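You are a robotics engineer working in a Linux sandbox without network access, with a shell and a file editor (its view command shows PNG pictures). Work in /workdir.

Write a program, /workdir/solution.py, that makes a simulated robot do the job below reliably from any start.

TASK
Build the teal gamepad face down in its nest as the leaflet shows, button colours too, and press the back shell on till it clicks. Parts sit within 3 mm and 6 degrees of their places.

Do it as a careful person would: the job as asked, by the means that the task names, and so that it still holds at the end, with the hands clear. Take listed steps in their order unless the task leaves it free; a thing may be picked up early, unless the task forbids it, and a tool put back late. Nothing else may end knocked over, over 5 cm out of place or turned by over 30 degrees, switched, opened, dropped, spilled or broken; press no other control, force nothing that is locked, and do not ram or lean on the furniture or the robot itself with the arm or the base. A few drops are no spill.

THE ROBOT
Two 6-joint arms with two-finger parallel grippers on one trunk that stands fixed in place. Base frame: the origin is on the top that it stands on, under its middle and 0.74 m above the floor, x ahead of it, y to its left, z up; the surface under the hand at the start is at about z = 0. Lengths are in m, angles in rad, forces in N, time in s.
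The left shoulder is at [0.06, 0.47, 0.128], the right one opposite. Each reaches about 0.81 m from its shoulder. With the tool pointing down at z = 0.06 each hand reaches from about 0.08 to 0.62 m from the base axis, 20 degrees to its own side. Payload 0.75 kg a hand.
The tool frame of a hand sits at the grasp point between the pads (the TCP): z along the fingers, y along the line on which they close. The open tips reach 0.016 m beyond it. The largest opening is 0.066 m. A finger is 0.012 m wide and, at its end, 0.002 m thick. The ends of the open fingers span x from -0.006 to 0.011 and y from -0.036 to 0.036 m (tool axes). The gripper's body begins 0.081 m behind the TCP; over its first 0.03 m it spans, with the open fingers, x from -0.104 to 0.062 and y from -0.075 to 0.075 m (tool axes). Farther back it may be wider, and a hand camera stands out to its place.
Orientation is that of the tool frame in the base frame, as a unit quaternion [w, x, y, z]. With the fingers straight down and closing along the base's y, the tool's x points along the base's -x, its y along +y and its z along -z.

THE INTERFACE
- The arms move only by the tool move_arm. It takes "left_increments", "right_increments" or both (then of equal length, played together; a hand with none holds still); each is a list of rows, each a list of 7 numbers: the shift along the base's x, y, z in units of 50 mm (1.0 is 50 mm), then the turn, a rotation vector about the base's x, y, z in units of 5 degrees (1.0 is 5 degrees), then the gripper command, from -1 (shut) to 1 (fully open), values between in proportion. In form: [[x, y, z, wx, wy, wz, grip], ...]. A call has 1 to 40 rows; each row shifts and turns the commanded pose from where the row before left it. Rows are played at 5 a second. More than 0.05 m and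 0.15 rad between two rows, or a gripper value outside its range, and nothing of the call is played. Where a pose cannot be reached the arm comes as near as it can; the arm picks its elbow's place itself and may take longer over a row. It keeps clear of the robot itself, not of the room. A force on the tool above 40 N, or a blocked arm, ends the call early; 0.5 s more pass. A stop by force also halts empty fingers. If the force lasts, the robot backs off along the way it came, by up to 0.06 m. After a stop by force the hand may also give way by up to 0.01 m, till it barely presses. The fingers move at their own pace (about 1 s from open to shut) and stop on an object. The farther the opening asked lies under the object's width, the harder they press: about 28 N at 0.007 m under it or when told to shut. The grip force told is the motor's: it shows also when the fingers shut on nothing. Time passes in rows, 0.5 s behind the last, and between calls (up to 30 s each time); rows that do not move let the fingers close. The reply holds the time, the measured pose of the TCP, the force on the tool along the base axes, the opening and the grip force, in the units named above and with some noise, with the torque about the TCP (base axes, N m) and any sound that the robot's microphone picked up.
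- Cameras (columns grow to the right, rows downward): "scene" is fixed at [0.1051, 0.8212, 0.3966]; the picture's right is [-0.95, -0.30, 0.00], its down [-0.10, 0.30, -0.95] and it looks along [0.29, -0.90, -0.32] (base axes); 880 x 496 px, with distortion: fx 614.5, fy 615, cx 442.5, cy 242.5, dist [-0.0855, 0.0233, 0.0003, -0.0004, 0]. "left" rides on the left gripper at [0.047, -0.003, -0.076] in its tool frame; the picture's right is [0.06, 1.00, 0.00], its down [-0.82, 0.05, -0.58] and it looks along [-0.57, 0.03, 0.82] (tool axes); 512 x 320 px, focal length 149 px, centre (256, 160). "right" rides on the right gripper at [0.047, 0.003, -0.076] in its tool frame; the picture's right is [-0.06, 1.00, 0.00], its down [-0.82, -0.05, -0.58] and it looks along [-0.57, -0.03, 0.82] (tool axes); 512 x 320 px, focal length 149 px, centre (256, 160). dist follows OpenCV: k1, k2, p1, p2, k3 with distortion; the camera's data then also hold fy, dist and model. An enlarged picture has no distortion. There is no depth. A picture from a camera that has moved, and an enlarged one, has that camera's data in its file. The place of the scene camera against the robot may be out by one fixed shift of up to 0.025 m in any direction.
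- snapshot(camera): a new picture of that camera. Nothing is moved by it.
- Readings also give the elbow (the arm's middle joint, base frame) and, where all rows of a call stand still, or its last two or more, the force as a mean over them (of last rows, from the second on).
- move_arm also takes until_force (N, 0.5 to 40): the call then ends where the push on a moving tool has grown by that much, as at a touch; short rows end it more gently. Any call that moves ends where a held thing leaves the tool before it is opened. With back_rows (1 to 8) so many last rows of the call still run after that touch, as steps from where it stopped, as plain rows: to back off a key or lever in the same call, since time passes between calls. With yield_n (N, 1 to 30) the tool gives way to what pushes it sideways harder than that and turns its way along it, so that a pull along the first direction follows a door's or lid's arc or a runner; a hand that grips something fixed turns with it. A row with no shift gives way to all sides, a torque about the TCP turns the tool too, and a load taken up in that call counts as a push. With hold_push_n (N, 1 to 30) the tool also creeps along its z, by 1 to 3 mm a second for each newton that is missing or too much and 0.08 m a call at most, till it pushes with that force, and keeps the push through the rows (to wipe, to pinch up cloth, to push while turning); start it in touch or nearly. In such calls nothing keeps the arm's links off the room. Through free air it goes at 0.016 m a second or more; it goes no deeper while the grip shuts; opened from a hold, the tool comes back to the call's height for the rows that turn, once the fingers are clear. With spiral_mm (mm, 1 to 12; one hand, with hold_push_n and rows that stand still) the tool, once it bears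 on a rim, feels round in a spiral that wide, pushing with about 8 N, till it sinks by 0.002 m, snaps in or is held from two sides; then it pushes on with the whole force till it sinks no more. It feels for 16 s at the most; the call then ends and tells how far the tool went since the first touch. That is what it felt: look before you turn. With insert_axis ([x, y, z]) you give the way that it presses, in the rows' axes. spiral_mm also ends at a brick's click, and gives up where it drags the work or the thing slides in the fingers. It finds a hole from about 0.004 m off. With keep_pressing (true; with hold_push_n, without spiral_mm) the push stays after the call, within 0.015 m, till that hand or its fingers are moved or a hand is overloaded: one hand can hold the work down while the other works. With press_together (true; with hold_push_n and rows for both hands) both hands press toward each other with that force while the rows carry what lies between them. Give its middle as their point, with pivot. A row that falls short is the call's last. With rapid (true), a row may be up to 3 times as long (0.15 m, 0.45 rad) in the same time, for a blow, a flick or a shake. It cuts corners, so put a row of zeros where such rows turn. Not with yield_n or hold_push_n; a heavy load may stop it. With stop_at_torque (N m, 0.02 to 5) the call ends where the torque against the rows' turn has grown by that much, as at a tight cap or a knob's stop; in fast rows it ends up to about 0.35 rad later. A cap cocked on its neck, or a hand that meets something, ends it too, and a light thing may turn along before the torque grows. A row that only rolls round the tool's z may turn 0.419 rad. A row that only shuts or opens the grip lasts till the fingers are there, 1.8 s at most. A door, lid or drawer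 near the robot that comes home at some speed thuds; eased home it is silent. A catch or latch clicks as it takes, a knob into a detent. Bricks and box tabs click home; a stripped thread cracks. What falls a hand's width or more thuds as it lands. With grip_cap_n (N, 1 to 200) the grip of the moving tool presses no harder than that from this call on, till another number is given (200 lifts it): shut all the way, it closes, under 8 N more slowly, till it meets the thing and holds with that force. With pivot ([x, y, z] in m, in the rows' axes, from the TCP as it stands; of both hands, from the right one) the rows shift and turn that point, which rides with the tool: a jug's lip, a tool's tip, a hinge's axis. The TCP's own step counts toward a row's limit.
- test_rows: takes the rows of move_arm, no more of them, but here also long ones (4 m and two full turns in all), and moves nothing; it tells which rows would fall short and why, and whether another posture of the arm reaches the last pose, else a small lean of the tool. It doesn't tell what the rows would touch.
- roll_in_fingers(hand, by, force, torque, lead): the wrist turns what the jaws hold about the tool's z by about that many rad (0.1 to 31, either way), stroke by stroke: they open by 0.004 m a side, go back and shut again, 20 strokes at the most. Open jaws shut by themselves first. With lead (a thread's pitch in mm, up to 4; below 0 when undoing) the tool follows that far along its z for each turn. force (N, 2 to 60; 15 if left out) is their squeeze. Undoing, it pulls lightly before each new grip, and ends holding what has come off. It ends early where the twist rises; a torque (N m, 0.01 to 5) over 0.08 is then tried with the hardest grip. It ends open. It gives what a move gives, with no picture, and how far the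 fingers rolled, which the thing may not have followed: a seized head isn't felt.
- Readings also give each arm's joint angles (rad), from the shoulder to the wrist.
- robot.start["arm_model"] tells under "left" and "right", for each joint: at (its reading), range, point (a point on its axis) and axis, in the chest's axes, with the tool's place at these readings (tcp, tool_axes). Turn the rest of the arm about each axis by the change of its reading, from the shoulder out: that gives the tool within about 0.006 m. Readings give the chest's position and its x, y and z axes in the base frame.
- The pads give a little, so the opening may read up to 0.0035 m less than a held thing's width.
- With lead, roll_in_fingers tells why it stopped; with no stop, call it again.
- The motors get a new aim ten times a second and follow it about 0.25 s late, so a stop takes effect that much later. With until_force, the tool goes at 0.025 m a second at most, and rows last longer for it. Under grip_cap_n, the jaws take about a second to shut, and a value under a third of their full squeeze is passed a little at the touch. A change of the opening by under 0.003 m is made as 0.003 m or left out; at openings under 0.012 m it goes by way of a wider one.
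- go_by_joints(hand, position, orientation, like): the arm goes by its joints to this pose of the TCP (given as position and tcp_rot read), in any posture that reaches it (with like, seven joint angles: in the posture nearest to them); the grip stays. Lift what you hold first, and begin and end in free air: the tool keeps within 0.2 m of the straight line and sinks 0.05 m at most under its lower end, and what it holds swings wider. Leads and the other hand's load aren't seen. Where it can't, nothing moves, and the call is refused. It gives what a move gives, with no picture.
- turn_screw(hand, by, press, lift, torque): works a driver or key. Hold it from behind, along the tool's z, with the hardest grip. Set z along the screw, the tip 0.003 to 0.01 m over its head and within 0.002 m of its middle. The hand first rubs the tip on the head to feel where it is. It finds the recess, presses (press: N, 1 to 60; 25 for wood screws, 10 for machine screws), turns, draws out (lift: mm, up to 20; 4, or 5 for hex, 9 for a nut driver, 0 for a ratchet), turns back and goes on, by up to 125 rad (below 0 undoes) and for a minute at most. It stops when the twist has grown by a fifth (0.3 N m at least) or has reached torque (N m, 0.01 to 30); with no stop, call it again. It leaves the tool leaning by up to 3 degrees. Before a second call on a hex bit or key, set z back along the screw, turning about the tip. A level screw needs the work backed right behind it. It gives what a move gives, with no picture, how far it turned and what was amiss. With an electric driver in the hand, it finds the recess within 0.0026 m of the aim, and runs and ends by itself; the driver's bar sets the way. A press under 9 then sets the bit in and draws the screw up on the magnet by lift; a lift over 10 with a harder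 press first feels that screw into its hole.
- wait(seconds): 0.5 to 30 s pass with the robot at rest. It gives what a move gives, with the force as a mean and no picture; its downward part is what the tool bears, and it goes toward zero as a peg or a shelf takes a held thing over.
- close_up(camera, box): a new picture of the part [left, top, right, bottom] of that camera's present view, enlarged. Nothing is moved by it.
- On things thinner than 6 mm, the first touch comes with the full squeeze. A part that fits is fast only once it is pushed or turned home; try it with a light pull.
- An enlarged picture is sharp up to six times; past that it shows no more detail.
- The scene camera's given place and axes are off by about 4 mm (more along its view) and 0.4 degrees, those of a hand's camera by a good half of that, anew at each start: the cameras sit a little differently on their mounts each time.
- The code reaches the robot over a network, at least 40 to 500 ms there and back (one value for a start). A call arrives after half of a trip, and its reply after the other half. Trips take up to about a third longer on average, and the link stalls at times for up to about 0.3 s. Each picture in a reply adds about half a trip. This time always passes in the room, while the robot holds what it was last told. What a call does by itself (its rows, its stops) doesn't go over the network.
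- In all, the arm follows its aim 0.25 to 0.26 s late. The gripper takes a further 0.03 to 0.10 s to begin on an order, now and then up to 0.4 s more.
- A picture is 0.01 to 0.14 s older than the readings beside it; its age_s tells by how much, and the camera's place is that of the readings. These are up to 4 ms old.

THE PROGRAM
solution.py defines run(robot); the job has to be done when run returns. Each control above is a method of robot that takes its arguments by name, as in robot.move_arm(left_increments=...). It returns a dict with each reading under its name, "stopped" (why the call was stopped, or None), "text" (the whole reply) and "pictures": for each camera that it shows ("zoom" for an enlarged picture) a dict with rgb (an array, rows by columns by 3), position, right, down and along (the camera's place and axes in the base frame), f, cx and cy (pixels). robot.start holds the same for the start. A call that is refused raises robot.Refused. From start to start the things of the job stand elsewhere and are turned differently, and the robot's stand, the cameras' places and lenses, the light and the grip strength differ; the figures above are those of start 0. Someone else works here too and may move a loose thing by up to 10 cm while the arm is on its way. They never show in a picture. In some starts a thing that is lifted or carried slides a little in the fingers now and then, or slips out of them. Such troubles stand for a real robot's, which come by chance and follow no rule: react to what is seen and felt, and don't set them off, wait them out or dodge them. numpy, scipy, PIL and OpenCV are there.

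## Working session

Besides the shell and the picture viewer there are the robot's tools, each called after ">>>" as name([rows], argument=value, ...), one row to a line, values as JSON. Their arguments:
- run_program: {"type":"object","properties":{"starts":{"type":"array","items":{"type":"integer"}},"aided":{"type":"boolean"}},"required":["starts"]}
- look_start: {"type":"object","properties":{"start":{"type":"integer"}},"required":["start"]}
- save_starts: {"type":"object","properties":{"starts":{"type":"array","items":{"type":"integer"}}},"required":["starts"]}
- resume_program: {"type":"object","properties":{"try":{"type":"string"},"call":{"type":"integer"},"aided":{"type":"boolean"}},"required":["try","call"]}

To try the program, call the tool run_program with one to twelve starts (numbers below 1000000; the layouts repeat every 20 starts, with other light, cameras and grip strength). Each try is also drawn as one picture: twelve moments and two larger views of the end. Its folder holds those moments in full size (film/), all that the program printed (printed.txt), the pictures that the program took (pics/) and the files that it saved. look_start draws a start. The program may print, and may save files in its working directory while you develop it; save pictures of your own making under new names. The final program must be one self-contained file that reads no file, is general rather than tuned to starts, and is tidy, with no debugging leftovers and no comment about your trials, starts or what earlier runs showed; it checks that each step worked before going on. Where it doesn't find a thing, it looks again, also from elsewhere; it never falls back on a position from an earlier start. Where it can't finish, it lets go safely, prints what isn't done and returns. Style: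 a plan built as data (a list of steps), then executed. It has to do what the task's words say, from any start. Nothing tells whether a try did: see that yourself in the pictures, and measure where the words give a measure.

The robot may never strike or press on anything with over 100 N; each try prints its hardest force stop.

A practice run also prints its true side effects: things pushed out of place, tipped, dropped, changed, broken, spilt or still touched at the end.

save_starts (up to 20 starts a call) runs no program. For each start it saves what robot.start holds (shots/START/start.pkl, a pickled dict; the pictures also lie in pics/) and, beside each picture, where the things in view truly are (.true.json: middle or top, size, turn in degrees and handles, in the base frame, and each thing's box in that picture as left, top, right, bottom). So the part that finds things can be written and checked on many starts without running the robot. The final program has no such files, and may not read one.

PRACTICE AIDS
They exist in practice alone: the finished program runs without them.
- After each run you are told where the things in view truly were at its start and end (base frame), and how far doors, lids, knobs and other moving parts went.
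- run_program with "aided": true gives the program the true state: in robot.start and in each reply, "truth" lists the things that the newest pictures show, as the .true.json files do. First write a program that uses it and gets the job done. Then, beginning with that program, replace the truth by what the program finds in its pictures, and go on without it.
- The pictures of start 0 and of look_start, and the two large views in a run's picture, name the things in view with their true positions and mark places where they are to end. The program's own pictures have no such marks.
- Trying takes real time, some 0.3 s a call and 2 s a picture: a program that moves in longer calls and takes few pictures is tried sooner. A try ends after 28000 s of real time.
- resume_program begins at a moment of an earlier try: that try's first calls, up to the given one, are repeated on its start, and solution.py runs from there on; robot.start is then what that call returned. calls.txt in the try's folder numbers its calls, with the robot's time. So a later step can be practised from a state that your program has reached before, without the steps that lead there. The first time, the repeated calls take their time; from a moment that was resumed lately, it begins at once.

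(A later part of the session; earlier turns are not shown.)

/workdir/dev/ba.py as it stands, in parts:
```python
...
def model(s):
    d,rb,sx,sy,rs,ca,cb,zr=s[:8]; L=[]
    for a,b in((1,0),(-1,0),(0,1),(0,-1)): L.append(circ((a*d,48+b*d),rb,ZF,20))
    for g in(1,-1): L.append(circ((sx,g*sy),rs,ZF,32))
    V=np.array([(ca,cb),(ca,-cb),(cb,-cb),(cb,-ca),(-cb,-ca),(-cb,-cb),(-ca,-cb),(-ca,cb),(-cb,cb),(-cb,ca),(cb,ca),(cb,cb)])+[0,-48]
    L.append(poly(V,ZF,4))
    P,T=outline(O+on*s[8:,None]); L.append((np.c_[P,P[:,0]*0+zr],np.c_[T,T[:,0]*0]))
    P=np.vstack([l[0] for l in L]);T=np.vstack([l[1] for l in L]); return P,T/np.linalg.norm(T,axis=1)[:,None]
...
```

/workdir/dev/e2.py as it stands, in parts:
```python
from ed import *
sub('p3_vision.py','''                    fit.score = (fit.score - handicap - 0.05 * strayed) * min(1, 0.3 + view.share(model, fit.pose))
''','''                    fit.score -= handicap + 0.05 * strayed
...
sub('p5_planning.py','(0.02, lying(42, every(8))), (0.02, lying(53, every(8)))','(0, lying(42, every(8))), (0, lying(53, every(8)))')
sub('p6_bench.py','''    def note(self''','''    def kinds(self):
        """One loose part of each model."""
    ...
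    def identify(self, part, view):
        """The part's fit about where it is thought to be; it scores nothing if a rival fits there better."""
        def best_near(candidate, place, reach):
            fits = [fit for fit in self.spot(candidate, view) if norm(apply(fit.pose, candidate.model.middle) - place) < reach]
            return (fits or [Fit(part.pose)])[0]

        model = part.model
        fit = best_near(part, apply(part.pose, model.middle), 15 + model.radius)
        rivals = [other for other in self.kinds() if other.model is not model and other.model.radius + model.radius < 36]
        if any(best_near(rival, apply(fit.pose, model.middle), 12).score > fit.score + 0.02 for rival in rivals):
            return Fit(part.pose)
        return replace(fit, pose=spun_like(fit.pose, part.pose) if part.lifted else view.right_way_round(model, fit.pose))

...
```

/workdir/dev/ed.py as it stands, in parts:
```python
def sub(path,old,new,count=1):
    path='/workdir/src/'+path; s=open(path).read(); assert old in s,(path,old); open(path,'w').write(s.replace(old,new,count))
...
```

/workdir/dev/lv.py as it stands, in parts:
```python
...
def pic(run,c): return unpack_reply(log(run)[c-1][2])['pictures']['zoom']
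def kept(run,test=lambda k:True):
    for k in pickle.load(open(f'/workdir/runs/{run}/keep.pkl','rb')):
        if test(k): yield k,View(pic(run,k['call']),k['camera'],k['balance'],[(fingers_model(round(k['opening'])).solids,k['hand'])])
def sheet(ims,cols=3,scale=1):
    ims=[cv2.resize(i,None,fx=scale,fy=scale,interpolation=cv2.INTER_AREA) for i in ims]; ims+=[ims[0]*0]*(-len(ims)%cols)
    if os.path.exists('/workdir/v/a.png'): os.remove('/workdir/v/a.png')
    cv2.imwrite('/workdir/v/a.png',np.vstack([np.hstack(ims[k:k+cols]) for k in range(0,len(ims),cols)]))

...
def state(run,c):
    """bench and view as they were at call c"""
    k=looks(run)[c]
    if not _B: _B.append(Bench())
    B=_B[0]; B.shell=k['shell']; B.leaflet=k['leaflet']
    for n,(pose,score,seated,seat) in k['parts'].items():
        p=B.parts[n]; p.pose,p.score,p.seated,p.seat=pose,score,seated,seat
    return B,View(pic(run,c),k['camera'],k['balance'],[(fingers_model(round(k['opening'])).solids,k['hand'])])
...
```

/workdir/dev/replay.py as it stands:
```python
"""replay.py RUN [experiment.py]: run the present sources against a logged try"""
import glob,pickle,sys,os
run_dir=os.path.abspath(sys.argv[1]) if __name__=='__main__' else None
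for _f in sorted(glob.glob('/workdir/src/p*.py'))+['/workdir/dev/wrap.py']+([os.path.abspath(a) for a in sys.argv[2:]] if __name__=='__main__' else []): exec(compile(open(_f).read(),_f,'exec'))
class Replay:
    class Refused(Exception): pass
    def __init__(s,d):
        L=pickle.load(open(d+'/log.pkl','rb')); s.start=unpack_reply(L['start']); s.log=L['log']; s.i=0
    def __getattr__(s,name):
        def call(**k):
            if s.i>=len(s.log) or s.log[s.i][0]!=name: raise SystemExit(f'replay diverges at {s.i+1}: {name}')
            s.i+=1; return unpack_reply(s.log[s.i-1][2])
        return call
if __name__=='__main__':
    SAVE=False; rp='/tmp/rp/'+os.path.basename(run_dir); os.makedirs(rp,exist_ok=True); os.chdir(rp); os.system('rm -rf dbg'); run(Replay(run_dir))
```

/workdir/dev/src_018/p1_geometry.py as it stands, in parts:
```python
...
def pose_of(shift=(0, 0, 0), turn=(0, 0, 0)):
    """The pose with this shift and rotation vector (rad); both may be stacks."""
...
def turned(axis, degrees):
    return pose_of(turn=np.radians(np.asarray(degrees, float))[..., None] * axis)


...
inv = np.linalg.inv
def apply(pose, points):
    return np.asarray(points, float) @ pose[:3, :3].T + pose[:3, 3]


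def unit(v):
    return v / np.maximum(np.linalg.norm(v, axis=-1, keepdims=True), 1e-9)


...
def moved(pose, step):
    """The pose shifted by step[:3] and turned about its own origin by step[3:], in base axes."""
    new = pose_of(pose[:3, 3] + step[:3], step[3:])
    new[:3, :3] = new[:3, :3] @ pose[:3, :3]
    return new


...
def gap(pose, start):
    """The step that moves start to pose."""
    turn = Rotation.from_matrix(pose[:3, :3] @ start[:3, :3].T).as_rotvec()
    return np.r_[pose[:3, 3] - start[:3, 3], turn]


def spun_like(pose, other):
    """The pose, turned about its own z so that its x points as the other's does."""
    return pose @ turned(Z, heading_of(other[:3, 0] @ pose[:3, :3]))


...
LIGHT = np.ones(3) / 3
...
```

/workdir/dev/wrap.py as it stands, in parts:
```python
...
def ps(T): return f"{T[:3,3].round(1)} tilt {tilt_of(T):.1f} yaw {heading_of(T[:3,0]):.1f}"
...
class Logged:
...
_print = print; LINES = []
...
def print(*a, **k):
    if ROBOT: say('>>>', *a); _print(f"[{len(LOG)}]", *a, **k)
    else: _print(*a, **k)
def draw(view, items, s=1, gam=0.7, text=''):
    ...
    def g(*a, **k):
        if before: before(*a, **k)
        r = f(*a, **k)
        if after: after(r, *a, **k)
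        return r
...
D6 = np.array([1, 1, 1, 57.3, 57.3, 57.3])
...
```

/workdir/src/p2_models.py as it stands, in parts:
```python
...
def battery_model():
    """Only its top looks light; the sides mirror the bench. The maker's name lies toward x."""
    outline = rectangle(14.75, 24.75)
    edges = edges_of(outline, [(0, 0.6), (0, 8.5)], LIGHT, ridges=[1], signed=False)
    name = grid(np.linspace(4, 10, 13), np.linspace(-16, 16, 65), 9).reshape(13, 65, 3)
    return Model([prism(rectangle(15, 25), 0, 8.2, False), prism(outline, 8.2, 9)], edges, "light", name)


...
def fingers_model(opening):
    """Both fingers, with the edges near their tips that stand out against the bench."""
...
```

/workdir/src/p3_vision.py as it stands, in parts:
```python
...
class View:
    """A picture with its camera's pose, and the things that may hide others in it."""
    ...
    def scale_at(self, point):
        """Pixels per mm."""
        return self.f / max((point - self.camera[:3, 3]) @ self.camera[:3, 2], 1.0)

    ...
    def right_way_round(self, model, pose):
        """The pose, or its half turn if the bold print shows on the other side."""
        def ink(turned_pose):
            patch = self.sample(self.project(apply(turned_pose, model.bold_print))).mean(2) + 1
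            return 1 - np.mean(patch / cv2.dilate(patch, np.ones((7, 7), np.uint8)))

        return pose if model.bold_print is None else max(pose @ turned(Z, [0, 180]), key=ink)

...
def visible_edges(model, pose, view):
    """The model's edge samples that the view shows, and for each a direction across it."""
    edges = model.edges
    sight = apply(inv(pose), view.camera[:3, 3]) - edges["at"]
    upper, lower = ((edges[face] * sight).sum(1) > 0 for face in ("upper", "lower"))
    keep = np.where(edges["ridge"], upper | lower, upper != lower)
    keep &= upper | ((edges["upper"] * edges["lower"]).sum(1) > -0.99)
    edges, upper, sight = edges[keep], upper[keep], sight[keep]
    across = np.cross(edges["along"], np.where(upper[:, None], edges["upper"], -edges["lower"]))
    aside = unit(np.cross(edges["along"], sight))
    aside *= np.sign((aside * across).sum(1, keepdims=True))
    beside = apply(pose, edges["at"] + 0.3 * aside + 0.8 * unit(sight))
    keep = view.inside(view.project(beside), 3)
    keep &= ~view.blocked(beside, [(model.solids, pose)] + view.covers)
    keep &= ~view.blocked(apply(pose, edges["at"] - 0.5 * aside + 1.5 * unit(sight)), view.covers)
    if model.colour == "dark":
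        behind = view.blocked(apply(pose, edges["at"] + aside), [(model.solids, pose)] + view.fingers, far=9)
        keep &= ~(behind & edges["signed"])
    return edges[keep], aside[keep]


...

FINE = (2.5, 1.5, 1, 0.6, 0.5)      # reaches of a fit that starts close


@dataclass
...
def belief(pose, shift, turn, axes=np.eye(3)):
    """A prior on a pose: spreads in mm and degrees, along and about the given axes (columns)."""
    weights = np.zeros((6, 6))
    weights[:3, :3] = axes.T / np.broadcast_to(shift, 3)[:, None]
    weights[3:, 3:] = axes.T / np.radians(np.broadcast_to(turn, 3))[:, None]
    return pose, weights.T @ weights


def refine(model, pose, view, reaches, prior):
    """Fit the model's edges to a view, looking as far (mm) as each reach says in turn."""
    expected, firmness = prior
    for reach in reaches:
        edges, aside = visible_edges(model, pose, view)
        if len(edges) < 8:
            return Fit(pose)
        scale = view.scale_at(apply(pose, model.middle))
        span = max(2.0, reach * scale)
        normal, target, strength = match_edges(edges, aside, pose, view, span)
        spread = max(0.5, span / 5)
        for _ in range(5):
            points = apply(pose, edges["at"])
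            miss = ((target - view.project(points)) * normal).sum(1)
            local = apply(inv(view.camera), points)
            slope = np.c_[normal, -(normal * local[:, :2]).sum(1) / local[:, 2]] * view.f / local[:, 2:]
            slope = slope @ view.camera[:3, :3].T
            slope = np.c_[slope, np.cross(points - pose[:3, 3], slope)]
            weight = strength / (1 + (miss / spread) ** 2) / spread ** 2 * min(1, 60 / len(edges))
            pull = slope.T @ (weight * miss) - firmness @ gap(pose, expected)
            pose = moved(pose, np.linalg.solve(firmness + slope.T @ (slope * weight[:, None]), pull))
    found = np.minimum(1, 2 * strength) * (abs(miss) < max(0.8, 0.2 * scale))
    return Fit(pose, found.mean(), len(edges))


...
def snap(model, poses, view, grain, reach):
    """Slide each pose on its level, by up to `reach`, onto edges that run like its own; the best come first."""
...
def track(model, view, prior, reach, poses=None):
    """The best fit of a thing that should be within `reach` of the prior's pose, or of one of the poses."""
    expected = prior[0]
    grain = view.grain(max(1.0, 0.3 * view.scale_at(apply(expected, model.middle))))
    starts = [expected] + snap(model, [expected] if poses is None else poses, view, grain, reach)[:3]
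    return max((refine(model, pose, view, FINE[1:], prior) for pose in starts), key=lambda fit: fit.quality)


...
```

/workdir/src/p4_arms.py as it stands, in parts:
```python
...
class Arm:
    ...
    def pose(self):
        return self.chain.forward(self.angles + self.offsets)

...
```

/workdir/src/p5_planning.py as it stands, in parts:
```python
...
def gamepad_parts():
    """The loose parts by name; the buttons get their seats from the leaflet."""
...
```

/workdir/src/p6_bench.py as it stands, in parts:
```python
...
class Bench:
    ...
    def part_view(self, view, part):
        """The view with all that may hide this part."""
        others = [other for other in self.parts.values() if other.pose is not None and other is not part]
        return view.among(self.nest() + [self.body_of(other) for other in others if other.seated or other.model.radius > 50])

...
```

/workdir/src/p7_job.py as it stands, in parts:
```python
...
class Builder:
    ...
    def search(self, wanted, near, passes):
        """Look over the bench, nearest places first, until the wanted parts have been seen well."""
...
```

View /workdir/v/a.png

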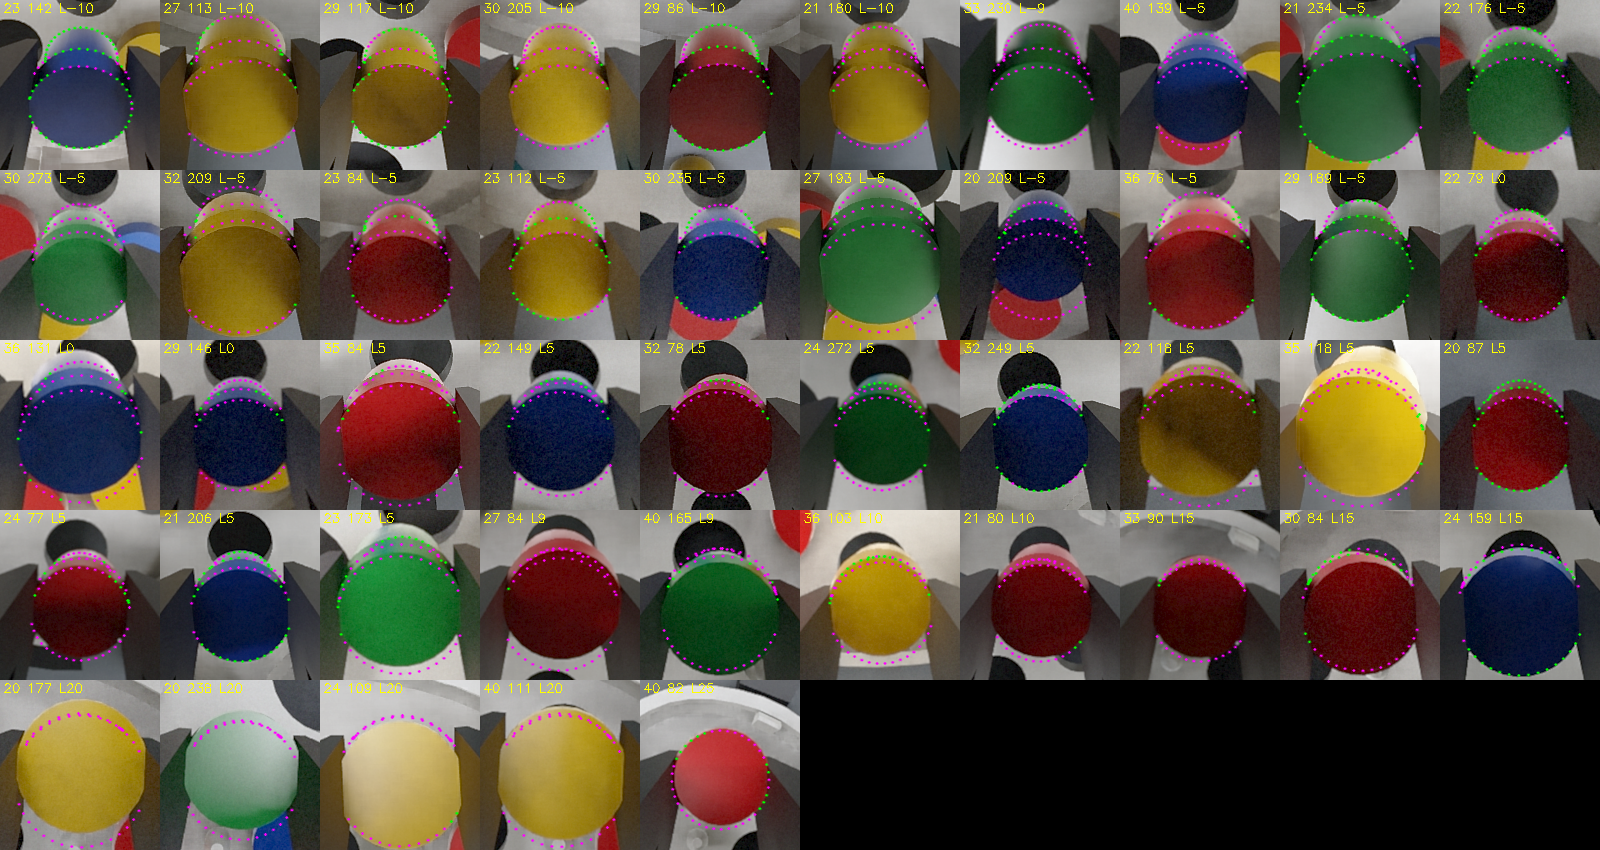

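```bash
cd /workdir; sed -n '/===== battery/,/===== back/p' runs/019_start40/dev.txt | grep -v see_shell | cut -c1-190 | head -24; for s in 24 36; do grep -B5 "shifted in" runs/019_start$s/dev.txt | cut -c1-170; done; grep -B14 "left pad does not sit" runs/019_start30/dev.txt | grep -v see_shell | cut -c1-170
```

```text
[451 863s] ===== battery
[453 867s] located [ 350.5 -159.6    6.5] tilt 0.4 yaw 0.8 s0.81
[453 867s] plan right final c1.5 w30 o42.0 pick az 91 lean -15 put az 91 lean -15 q3 0.94
[456 876s]   pick q0.86 n171 [ 0.3 -0.8  0.2 -1.6  0.4 -0. ] 
[460 882s]   down pick left -0.1 [-0.9 -0.7 -0.1 -0.2  0.2 -0.3] 8.4/1.5/2 4.9/1.3/2 2.5/0.4/4 -0.1/1.1/4
[462 885s]   grip 28.7
[468 896s]   measure_load q0.69 n157 [ 1.2  0.7 -1.2  0.3 -0.2 -0.3] 
[468 896s]   measure_load q0.70 n151 [-0.1  0.2  2.  -0.3 -3.9 -0.5] 
[475 907s]   down insert left 3.8 [-0.1 -0.   4.1  0.2 -0.1 -0. ] 19.7/1.1/-1 7.4/0.5/1 5.8/0.6/2 4.3/0.4/7 3.9/0.3/7 3.8/0.1/9
[480 914s]   measure_load q0.68 n157 [ 0.8  0.1 -0.9  0.8  2.5  0.5] 
[480 914s]   measure_load q0.68 n157 [ 0.9  0.1 -1.1  1.   2.6  0.4] 
[488 926s]   down insert left 6.8 [-0.6  1.4  6.8  0.1  0.   0.2] 11.9/0.7/-1 8.4/0.2/-1 8.0/0.2/0 9.1/0.4/-1 6.4/0.9/1 6.6/1.0/10 6.8/1.4/11
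[492 929s]   measure_load q0.65 n159 [ 0.1 -0.4  1.4 -0.2 -2.8 -0.1] 
[492 929s]   measure_load q0.68 n156 [ 0.8  0.  -1.4  1.8  1.   0.2] 
[499 942s]   down insert left 4.8 [-0.   1.2  5.2  0.8 -0.  -0.2] 19.2/2.2/-3 12.8/1.7/4 10.8/0.7/0 7.1/1.2/-1 5.6/0.6/10 4.8/0.7/9
[504 948s]   measure_load q0.73 n158 [-0.5  0.1 -1.1  1.   0.4  0.3] 
[504 948s]   measure_load q0.70 n158 [-0.5  0.1 -1.1  1.4  0.5  0.2] 
[511 959s]   down insert left 5.5 [-0.2  1.9  5.9  0.9 -0.4 -0.3] 15.1/1.3/0 8.7/0.5/0 7.8/0.2/-0 6.4/0.3/0 6.1/1.6/9 5.5/2.3/13
[515 963s]   measure_load q0.66 n158 [ 0.3  0.  -0.6  0.6  0.8 -0. ] 
[515 963s]   measure_load q0.66 n158 [ 0.3  0.  -0.6  0.8  0.8 -0.1] 
[523 975s]   down insert left 6.4 [-0.4 -0.   6.4  0.3 -0.2  0.5] 15.1/0.3/0 10.2/0.2/3 11.1/0.9/-5 10.3/1.8/1 6.5/1.0/-0 6.6/0.1/9 6.4/1.1/13
[527 980s]   measure_load q0.70 n158 [-0.1 -0.1  0.1  0.5  0.1 -0.1] 
[527 980s]   measure_load q0.70 n158 [-0.1 -0.1  0.1  0.5  0.1 -0.2] 
[533 990s]   down insert left 8.5 [-0.7  0.2  9.1  0.2  0.1  0.1] 17.0/2.4/-2 10.3/1.6/2 10.6/0.9/0 10.2/1.0/4 8.5/0.7/8
[205 428s]   down pick left -0.9 [ 0.4  0.7 -0.9  0.3  0.1 -0. ] 14.4/0.7/-0 7.1/0.5/4 3.6/0.4/4 1.3/0.5/3 -0.9/0.8/1
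[207 430s]   grip 12.6
[211 436s]   see_shell q0.99 n283 [ 0.1 -0.7 -0.3 -0.   0.4 -0.1] 
[212 436s]   measure_load q0.39 n68 [-1.7  0.2  0.  -0.2 -1.9  0.1] 
[212 436s]   measure_load q0.86 n49 [ -6.3   0.1  -0.9  -0.2 -28.1   0.2] 
[212 436s] >>> Trouble: the blue button has shifted in the fingers.
[179 351s]   down pick left 0.6 [-0.1 -0.4  0.6 -0.1  0.2 -0.3] 21.9/2.0/-5 8.8/0.8/3 2.4/0.6/3 0.6/0.5/3
[181 353s]   grip 12.6
[186 376s]   see_shell q0.83 n218 [ 0.5  0.4  0.5  0.2 -0.1 -0. ] 
[189 379s]   measure_load q0.18 n32 [ 0.3  0.1  0.5  0.1 -0.2  0.2] 
[189 379s]   measure_load q0.19 n30 [-0.3  0.   1.2  0.  -0.9  0. ] 
[189 379s] >>> Trouble: the green button has shifted in the fingers.
[358 647s]   down pick left -0.7 [-0.4  0.1 -0.7  0.1  0.1  0.1] 10.2/0.4/3 5.1/0.8/3 2.6/0.7/3 -0.7/0.4/3
[360 649s]   grip 33.4
[365 659s]   measure_load q0.71 n93 [-0.2  0.1  0.5 -0.8  1.1 -1.2] 
[365 659s]   measure_load q0.75 n96 [-0.2  0.1  0.4 -1.5  1.6 -1. ] 
[373 669s]   down insert left 3.1 [-0.2 -0.3  2.6 -0.3 -0.2  0.3] 13.8/1.4/-2 10.8/1.0/4 7.6/0.3/4 6.7/0.7/3 4.7/0.7/5 4.3/0.4/10 3.1/0.1/12
[378 676s]   check q0.87 n128 [-2.4  1.   3.  -8.4 -8.4  0.2] across 3.4 along -2.4
[381 685s]   check q0.88 n126 [-1.9  1.   3.3 -7.6 -9.4 -0.3] across 2.4 along -3.3
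[384 691s]   check q0.47 n127 [-2.2  0.9  3.  -6.1  0.5 -0.6] across 1.4 along -3.6
[387 696s]   check q0.87 n127 [-2.2  0.9  3.1 -8.5 -8.3  0.7] across 3.3 along -2.4
[387 696s] >>> Trouble: the left pad does not sit right.
```

```bash
cd /workdir/dev; cp ../runs/019_start40/dbg/0468_0.jpg /tmp/ 2>/dev/null; cat > q.py <<'E'
from lv import *
from replay import _print
M=battery_model(); ims=[]
for run,c in (('019_start40',468),('019_start40',527),('019_start36',457),('019_start30',581)):
    k,v=next(kept(run,lambda k:k['call']==c)); ims.append(draw(v,[(M,k['pose'])],s=1.5,gam=0.9,text=f'{run} {c}'))
for run,c in (('019_start21',499),('019_start36',434)):
    B,v=state(run,c); f=B.identify(B.parts['battery'],v); ims.append(draw(v,[(M,f.pose)],s=1.5,gam=0.9,text=f'{run} {c} {ps(f.pose)} q{f.quality:.2f}'))
sheet(ims,2)
E
python3 q.py
```

```text
(no output)
```

View /workdir/v/a.png

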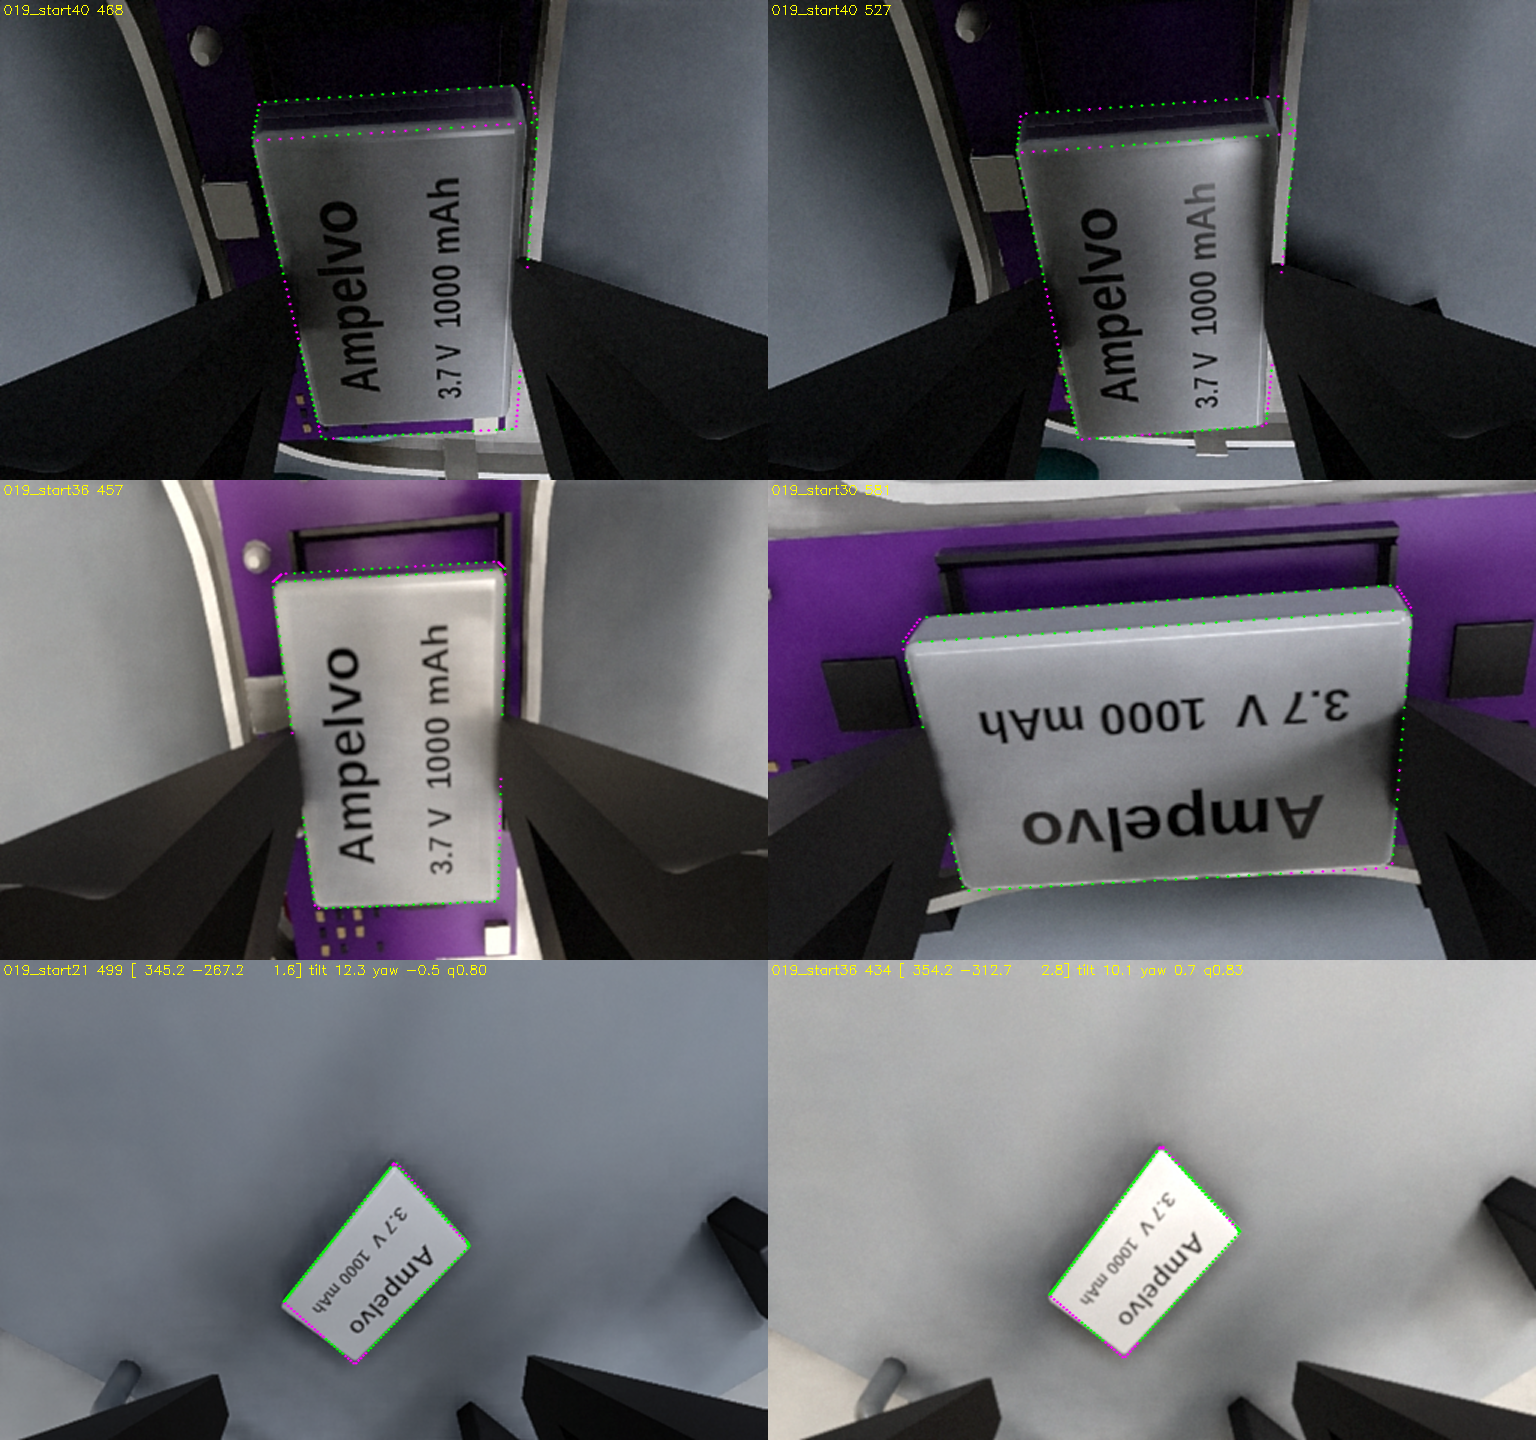

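```bash
cd /workdir/dev; cat > an3.py <<'E'
import re,sys,glob,collections,numpy as np
np.set_printoptions(precision=2,suppress=True,linewidth=200)
rows=collections.defaultdict(list); pk=collections.defaultdict(list)
for f in sorted(sum([glob.glob(f'/workdir/runs/{a}*/dev.txt') for a in sys.argv[1:]],[])):
    first=False
    for l in open(f):
        m=re.search('===== (.*)',l)
        if m: name=m.group(1).split()[-1]
        m=re.search(r'  pick q(\S+) n\d+ \[(.*?)\]',l)
        if m: first=True; pk[name].append([float(m.group(1))]+[float(x) for x in m.group(2).split()])
        m=re.search(r'measure_load q(\S+) n\d+ \[(.*?)\]',l)
        if m and first: first=False; rows[name].append([float(m.group(1))]+[float(x) for x in m.group(2).split()])
for t,R in (('load',rows),('pick',pk)):
  for n,r in R.items():
    r=np.array(r); md=np.median(r,0); print(t,n.ljust(8),len(r),'med',md,'mad',1.48*np.median(abs(r-md),0),'max',abs(r-md).max(0))
E
python3 an3.py 018 019
```

```text
load button   63 med [ 0.77 -0.1   0.    0.7   0.    0.    0.  ] mad [0.09 0.59 0.15 0.89 0.44 1.04 0.44] max [0.59 1.7  0.5  3.1  2.4  5.4  7.3 ]
load cross    16 med [ 0.82 -0.05 -0.1   0.   -0.05  0.1   0.1 ] mad [0.05 0.22 0.07 0.15 0.15 0.3  0.52] max [0.17 0.75 0.4  0.4  0.95 0.3  2.3 ]
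load pad      25 med [ 0.65  0.    0.    0.2  -0.1  -0.3  -0.1 ] mad [0.09 0.44 0.15 0.44 0.59 0.44 1.48] max [0.22 2.7  0.3  1.1  1.4  3.3  3.1 ]
load motor    27 med [ 0.74  0.1   0.    0.1  -0.1   0.1  -0.3 ] mad [0.07 0.44 0.15 0.3  0.15 0.59 0.89] max [0.14 1.4  0.6  3.4  1.1  3.6  3.6 ]
load board    12 med [ 0.7  -0.15 -0.1   0.75  0.    0.05 -0.1 ] mad [0.12 0.81 0.22 0.44 0.3  0.52 0.3 ] max [0.21 3.65 0.4  0.75 0.4  4.65 0.8 ]
load battery  10 med [ 0.77  0.15 -0.05  0.25 -0.2  -0.3  -0.1 ] mad [0.03 0.81 0.15 1.11 0.44 0.44 0.3 ] max [0.08 1.05 0.75 1.95 1.4  2.4  0.6 ]
load shell    14 med [ 0.81  0.2   0.1   0.3   0.15 -0.1   0.05] mad [0.08 0.44 0.15 0.37 0.44 0.15 0.15] max [0.14 0.7  0.3  0.6  1.05 0.4  0.35]
pick button   71 med [ 0.92  0.2   0.2  -0.2  -0.2   0.4   0.  ] mad [0.07 1.04 0.74 1.04 0.89 1.04 0.89] max [ 0.57  8.8   5.2   9.5   7.3  12.3   4.7 ]
pick cross    16 med [ 0.85  0.15 -0.05 -0.35  0.1   0.    0.2 ] mad [0.04 0.74 0.59 0.74 0.52 0.89 0.22] max [0.12 2.45 1.55 3.15 3.6  5.3  0.7 ]
pick pad      25 med [ 1.   0.2 -0.6 -0.5  0.2 -0.2  0. ] mad [0.   0.74 0.3  1.04 0.44 0.59 0.15] max [0.13 2.7  1.   2.8  3.   3.2  0.4 ]
pick motor    30 med [ 0.72  0.4  -0.1   0.   -0.25  0.   -0.1 ] mad [0.08 0.74 0.74 0.59 1.26 0.96 1.04] max [0.39 4.6  2.7  2.1  3.45 9.2  5.2 ]
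pick board    15 med [ 0.84  0.4   0.    0.3  -0.1   0.1   0.  ] mad [0.13 0.59 0.3  0.44 0.3  1.04 0.15] max [0.79 1.4  1.   1.6  1.3  2.3  1.2 ]
pick battery  10 med [ 0.87  0.25 -0.05  0.4  -0.05 -0.9  -0.1 ] mad [0.03 0.37 0.59 0.59 0.81 1.92 0.15] max [0.1  1.25 1.45 2.1  1.75 6.5  0.3 ]
pick shell    15 med [0.91 0.5  0.5  0.5  0.2  0.1  0.  ] mad [0.07 0.3  0.59 0.59 0.3  0.44 0.15] max [0.1 0.8 1.5 0.9 1.6 0.8 0.4]
```

```bash
cd /workdir/dev; cp -r ../src src_019; cat ed.py; cat > e1.py <<'E'
from ed import *
sub('p3_vision','''    """The model's edge samples that the view shows, and for each a direction across it."""
    edges = model.edges
    sight = apply(inv(pose), view.camera[:3, 3]) - edges["at"]
    upper, lower = ((edges[face] * sight).sum(1) > 0 for face in ("upper", "lower"))
    keep = np.where(edges["ridge"], upper | lower, upper != lower)
    keep &= upper | ((edges["upper"] * edges["lower"]).sum(1) > -0.99)
    edges, upper, sight = edges[keep], upper[keep], sight[keep]
''','''    """The model's edge samples that the view shows, and for each a direction across it.

    A crease, with both its faces in view, shows by its shading alone; next to the outline it is left out.
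    """
    edges = model.edges.copy()
    sight = apply(inv(pose), view.camera[:3, 3]) - edges["at"]
    facing = np.array([(edges[face] * unit(sight)).sum(1) for face in ("upper", "lower")])
    (upper, lower), crease = facing > 0, edges["ridge"] & (facing > 0.12).all(0)
    edges["key"][crease], edges["signed"][crease] = LIGHT, False
    keep = crease | (upper != lower) & (upper | ((edges["upper"] * edges["lower"]).sum(1) > -0.99))
    edges, upper, sight = edges[keep], upper[keep], sight[keep]
''')
sub('p3_vision','min(1, 60 / len(edges))','min(1, INDEPENDENT / len(edges))')
sub('p3_vision','''FINE = (2.5, 1.5, 1, 0.6, 0.5)      # reaches of a fit that starts close
''','''FINE = (2.5, 1.5, 1, 0.6, 0.5)      # reaches of a fit that starts close
INDEPENDENT = 15                    # neighbouring edge samples err alike, so all together count as this many
''')
sub('p3_vision','''    expected = prior[0]
    grain = view.grain(max(1.0, 0.3 * view.scale_at(apply(expected, model.middle))))
    starts = [expected] + snap(model, [expected] if poses is None else poses, view, grain, reach)[:3]
    return max((refine(model, pose, view, FINE[1:], prior) for pose in starts), key=lambda fit: fit.quality)
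''','''    expected, firmness = prior
    grain = view.grain(max(1.0, 0.3 * view.scale_at(apply(expected, model.middle))))
    starts = [(expected, FINE[3:]), (expected, FINE[1:])]
    starts += [(pose, FINE[1:]) for pose in snap(model, [expected] if poses is None else poses, view, grain, reach)[:3]]

    def merit(fit):
        step = gap(fit.pose, expected)
        return fit.quality - 0.03 * np.sqrt(step @ firmness @ step)

    return max((refine(model, pose, view, reaches, prior) for pose, reaches in starts), key=merit)


def settled(model, fit, view):
    """The fit with the thing standing level, unless the view shows that it leans."""
    axis, spot = fit.pose[:3, 2], pose_of(model.spot)
    upright = moved(fit.pose @ spot, np.r_[0, 0, 0, np.cross(axis, Z * np.sign(axis[2]))]) @ inv(spot)
    steady = refine(model, upright, view, FINE[1:], belief(upright, 3, (0.3, 0.3, 8)))
    return replace(fit, pose=steady.pose) if abs(axis[2]) > 0.92 and steady.found > 0.88 * fit.found else fit
''')
sub('p6_bench','''        return replace(fit, pose=spun_like(fit.pose, part.pose) if part.lifted else view.right_way_round(model, fit.pose))''',
'''        pose = settled(model, fit, self.part_view(view, part)).pose
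        return replace(fit, pose=spun_like(pose, part.pose) if part.lifted else view.right_way_round(model, pose))''')
E
python3 e1.py; cat t11.py | head -50
```

```text
def sub(path,old,new,count=1):
    path='/workdir/src/'+path; s=open(path).read(); assert old in s,(path,old); open(path,'w').write(s.replace(old,new,count))
def cut(path,start,end,new):
    path='/workdir/src/'+path; s=open(path).read(); i=s.index(start); j=s.index(end,i+1) if end else len(s); open(path,'w').write(s[:i]+new+s[j:])
"""detector regression: t11.py RUN... ; confirm views and search views"""
from lv import *
from replay import _print
import re,time,json
def truth(run):
    s=int(run.split('start')[1])%20
    return json.load(open(f'/workdir/shots/{s}/pics/000_scene.true.json'))['things']
def step_at(run):
    out=[]
    for l in open(f'/workdir/runs/{run}/dev.txt'):
        m=re.match(r'\[(\d+) .*===== (.*)',l)
        if m: out.append((int(m[1]),m[2]))
    return lambda c:([n for k,n in out if k<c] or [None])[-1]
if __name__=='__main__':
  for run in sys.argv[2:]:
    at=step_at(run); t0=time.process_time(); out=[]
    for c,k in looks(run).items():
        if k['who']=='confirm' and sys.argv[1]=='c' and abs(k['shell'][0,3])<600:
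            B,v=state(run,c); n=at(c); p=B.parts['back shell' if n=='press' else n]; mid=apply(p.pose,p.model.middle)
            f=[f for f in B.spot(p,v) if norm(apply(f.pose,p.model.middle)-mid)<15+p.model.radius]
            out.append(f"{c}:{n[:3]}{n[-6:-4]}"+(f" {f[0].score:.2f} t{tilt_of(f[0].pose):.0f}" if f else ' -'))
        if k['who']=='search' and sys.argv[1]=='s' and c<80:
            B,v=state(run,c); T=truth(run)
            for p in {p.model:p for p in B.parts.values() if not p.seated}.values():
                for f in B.spot(p,v):
                    if f.score>.45:
                        mid=apply(f.pose,p.model.middle); w=p.name.split()[-1]; w={'button':p.name.split()[0]+' pad','pad':'contact','board':'main','shell':'back'}.get(w,w)
                        d=min([norm((mid-np.array(t['centre'])*1000)[:2]) for t in T if w in t['name']] or [999])
                        out.append(f"{p.name[:3] if 'butt' in p.name else p.name.split()[-1][:3]}{f.score*100:.0f}"+('' if d<15 else f'!FALSE({c},{mid.round()})'))
    _print(run,f'{time.process_time()-t0:.0f}s',' | '.join(out) if sys.argv[1]=='c' else ' '.join(sorted(out)),flush=True)Traceback (most recent call last):
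  File "/workdir/dev/e1.py", line 2, in <module>
    sub('p3_vision','''    """The model's edge samples that the view shows, and for each a direction across it."""
    ~~~^^^^^^^^^^^^^^^^^^^^^^^^^^^^^^^^^^^^^^^^^^^^^^^^^^^^^^^^^^^^^^^^^^^^^^^^^^^^^^^^^^^^^^^^^^^^^^^^^^^^^^^^^^^
        edges = model.edges
        ^^^^^^^^^^^^^^^^^^^
    ...<15 lines>...
        edges, upper, sight = edges[keep], upper[keep], sight[keep]
        ^^^^^^^^^^^^^^^^^^^^^^^^^^^^^^^^^^^^^^^^^^^^^^^^^^^^^^^^^^^
    ''')
    ^^^^
  File "/workdir/dev/ed.py", line 3, in sub
    path='/workdir/src/'+path; s=open(path).read(); assert old in s,(path,old); open(path,'w').write(s.replace(old,new,count))
                                 ~~~~^^^^^^
FileNotFoundError: [Errno 2] No such file or directory: '/workdir/src/p3_vision'
```

```bash
cd /workdir/dev; sed -i "s#path='/workdir/src/'+path;#path='/workdir/src/'+path+('' if path.endswith('.py') else '.py');#" ed.py; python3 e1.py; cat > t12.py <<'E'
"""re-measure all first in-hand pictures"""
from lv import *
from replay import _print
import glob,collections
P=gamepad_parts(); rows=collections.defaultdict(list); odd=[]
for run in sorted(f.split('/')[-1] for f in glob.glob('/workdir/runs/01[89]_*')):
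    first=False
    for k in pickle.load(open(f'/workdir/runs/{run}/keep.pkl','rb')):
        if k['who']=='pick': first=True
        if k['who']!='measure_load' or not first: continue
        first=False; M=P[k['name']].model; hand=k['hand']; e=k['prior']
        v=View(pic(run,k['call']),k['camera'],k['balance'],[(fingers_model(round(k['opening'])).solids,hand)])
        f=track(M,v,belief(e,(1.5,0.6,1),(1,1.5,3),hand[:3,:3]),3)
        s=track(M,v,belief(e,(5,0.6,5),(2,15,4),hand[:3,:3]),7,hand@turned(Y,np.arange(-30,31,10))@inv(hand)@e) if f.quality<0.8 else f
        G=lambda f:(lambda g:np.r_[g[:3]@hand[:3,:3],g[3:]@hand[:3,:3]]*D6)(gap(f.pose,e))
        rows[k['name'].split()[-1]].append(np.r_[f.quality,G(f)])
        if f.quality<0.6 or s.found>1.15*f.found or abs(G(f)[:5]).max()>3.5:
            _print(run[-2:],k['call'],k['name'],f'q{f.quality:.2f} n{f.count}',G(f).round(1),f'| q{s.quality:.2f} n{s.count}',G(s).round(1))
            odd.append(draw(v,[(M,(s if s.found>1.25*f.found and s.quality>f.quality+.12 else f).pose)],gam=0.6,text=f"{run[-2:]} {k['call']}"))
for n,r in rows.items():
    r=np.array(r); md=np.median(r,0); _print(n.ljust(8),len(r),'med',md,'mad',1.48*np.median(abs(r-md),0),'max',abs(r-md).max(0))
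sheet(odd[:16],4,0.8)
E
time python3 t12.py
```

```text
20 209 blue button q0.59 n62 [ 1.5 -0.2  0.6 -0.1 -1.   0. ] | q0.74 n56 [ 0.9 -0.1  1.1 -0.7 -9.1 -0.2]
20 539 main board q0.40 n187 [-2.   0.1 -1.1 -0.1  2.3 -0.1] | q0.57 n184 [-3.2 -0.   0.8 -0.1  5.3 -0.2]
33 315 left pad q0.58 n83 [ 0.8  0.1  1.2 -0.1  0.5 -0.2] | q0.60 n82 [0.8 0.1 1.2 0.  1.2 0.2]
21 140 red button q0.57 n37 [-0.5  0.1  0.2  0.1 -1.6  0.2] | q1.00 n32 [ -3.4  -0.2   1.6   0.7 -10.5   0.7]
21 308 left pad q0.58 n87 [-1.   0.1  0.6 -0.2  0.6 -0.4] | q0.64 n88 [-1.   0.   0.7 -0.1  2.2 -0.1]
22 446 main board q0.61 n196 [ 3.5  0.   1.1  0.4  0.4 -0.1] | q0.64 n195 [ 3.5 -0.   1.2  0.3  0.9 -0.1]
24 212 blue button q0.42 n68 [-1.2  0.1 -0.3  0.1 -0.3 -0.1] | q0.86 n36 [ -5.7   0.1   0.4   0.3 -21.8   0.9]
27 84 red button q0.78 n57 [1.4 0.2 0.4 0.2 0.1 0.3] | q0.99 n66 [ 3.  -0.1 -0.1  1.2  7.5  0.8]
27 139 blue button q0.64 n61 [ 0.5 -0.3  0.8 -0.   0.3  0.4] | q0.79 n62 [ 0.6 -0.5 -1.9 -0.2 14.2 -1.5]
27 310 left pad q0.64 n78 [ 0.   0.3 -0.2  0.1 -1.   0.5] | q0.75 n78 [ 0.2  0.4 -0.9  0.1 -5.4  0.3]
30 84 red button q0.73 n44 [-0.4 -0.1  0.1 -0.1  0.7 -0.3] | q0.78 n54 [ 0.2 -0.3  0.5  0.9  5.2  0.6]
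32 180 red button q0.63 n41 [-0.4  0.1  1.2  0.5 -0.   1.2] | q0.80 n42 [-1.1  0.1  1.7  0.1 -3.3  0.7]
36 103 yellow button q0.79 n56 [ 0.9 -0.   0.9 -0.1  1.2 -0.1] | q0.95 n64 [ 2.   0.   0.7 -0.6  5.9  0.3]
36 189 green button q0.17 n32 [ 0.4  0.1  0.3  0.1 -0.2  0.3] | q0.19 n31 [-0.2  0.   1.1  0.  -0.8  0. ]
36 317 left pad q0.60 n103 [-0.1 -0.1  0.1 -0.8 -0.1  1.8] | q0.65 n106 [-0.2 -0.   0.1 -1.7 -0.2  1.9]
40 382 left motor q0.60 n204 [0.5 0.  2.1 0.6 0.2 0.1] | q0.72 n203 [-0.  -0.   4.   0.   1.2  0.6]
button   63 med [ 0.87  0.13 -0.01  0.53  0.01  0.22  0.03] mad [0.13 0.64 0.14 0.56 0.17 0.68 0.31] max [0.7  1.4  0.32 2.06 1.24 1.87 1.96]
cross    16 med [ 0.83 -0.08 -0.06  0.03 -0.05  0.09  0.09] mad [0.04 0.2  0.08 0.13 0.15 0.25 0.4 ] max [0.17 0.73 0.29 0.34 0.85 0.29 2.04]
pad      25 med [ 0.74 -0.02  0.02  0.13 -0.04  0.    0.01] mad [0.08 0.55 0.07 0.36 0.26 0.39 0.6 ] max [0.17 2.67 0.37 1.04 0.93 1.54 2.52]
motor    27 med [ 0.75  0.17 -0.02  0.1  -0.05 -0.   -0.02] mad [0.08 0.43 0.12 0.21 0.22 0.23 0.41] max [0.15 1.45 0.29 2.04 0.69 1.46 1.71]
board    12 med [ 0.72 -0.16 -0.05  0.73 -0.02  0.04 -0.09] mad [0.14 0.76 0.19 0.43 0.13 0.42 0.25] max [0.32 3.67 0.42 1.86 0.41 2.27 0.87]
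battery  10 med [ 0.77  0.22 -0.05  0.09 -0.12 -0.24  0.09] mad [0.04 0.71 0.06 1.02 0.16 0.41 0.31] max [0.08 0.96 0.72 1.74 0.56 2.4  0.44]
shell    14 med [ 0.82  0.19  0.09  0.26  0.15 -0.1   0.06] mad [0.09 0.42 0.08 0.34 0.27 0.17 0.17] max [0.14 0.58 0.34 0.53 0.69 0.32 0.3 ]
real	0m13.718s
user	0m13.514s
sys	0m0.247s
```

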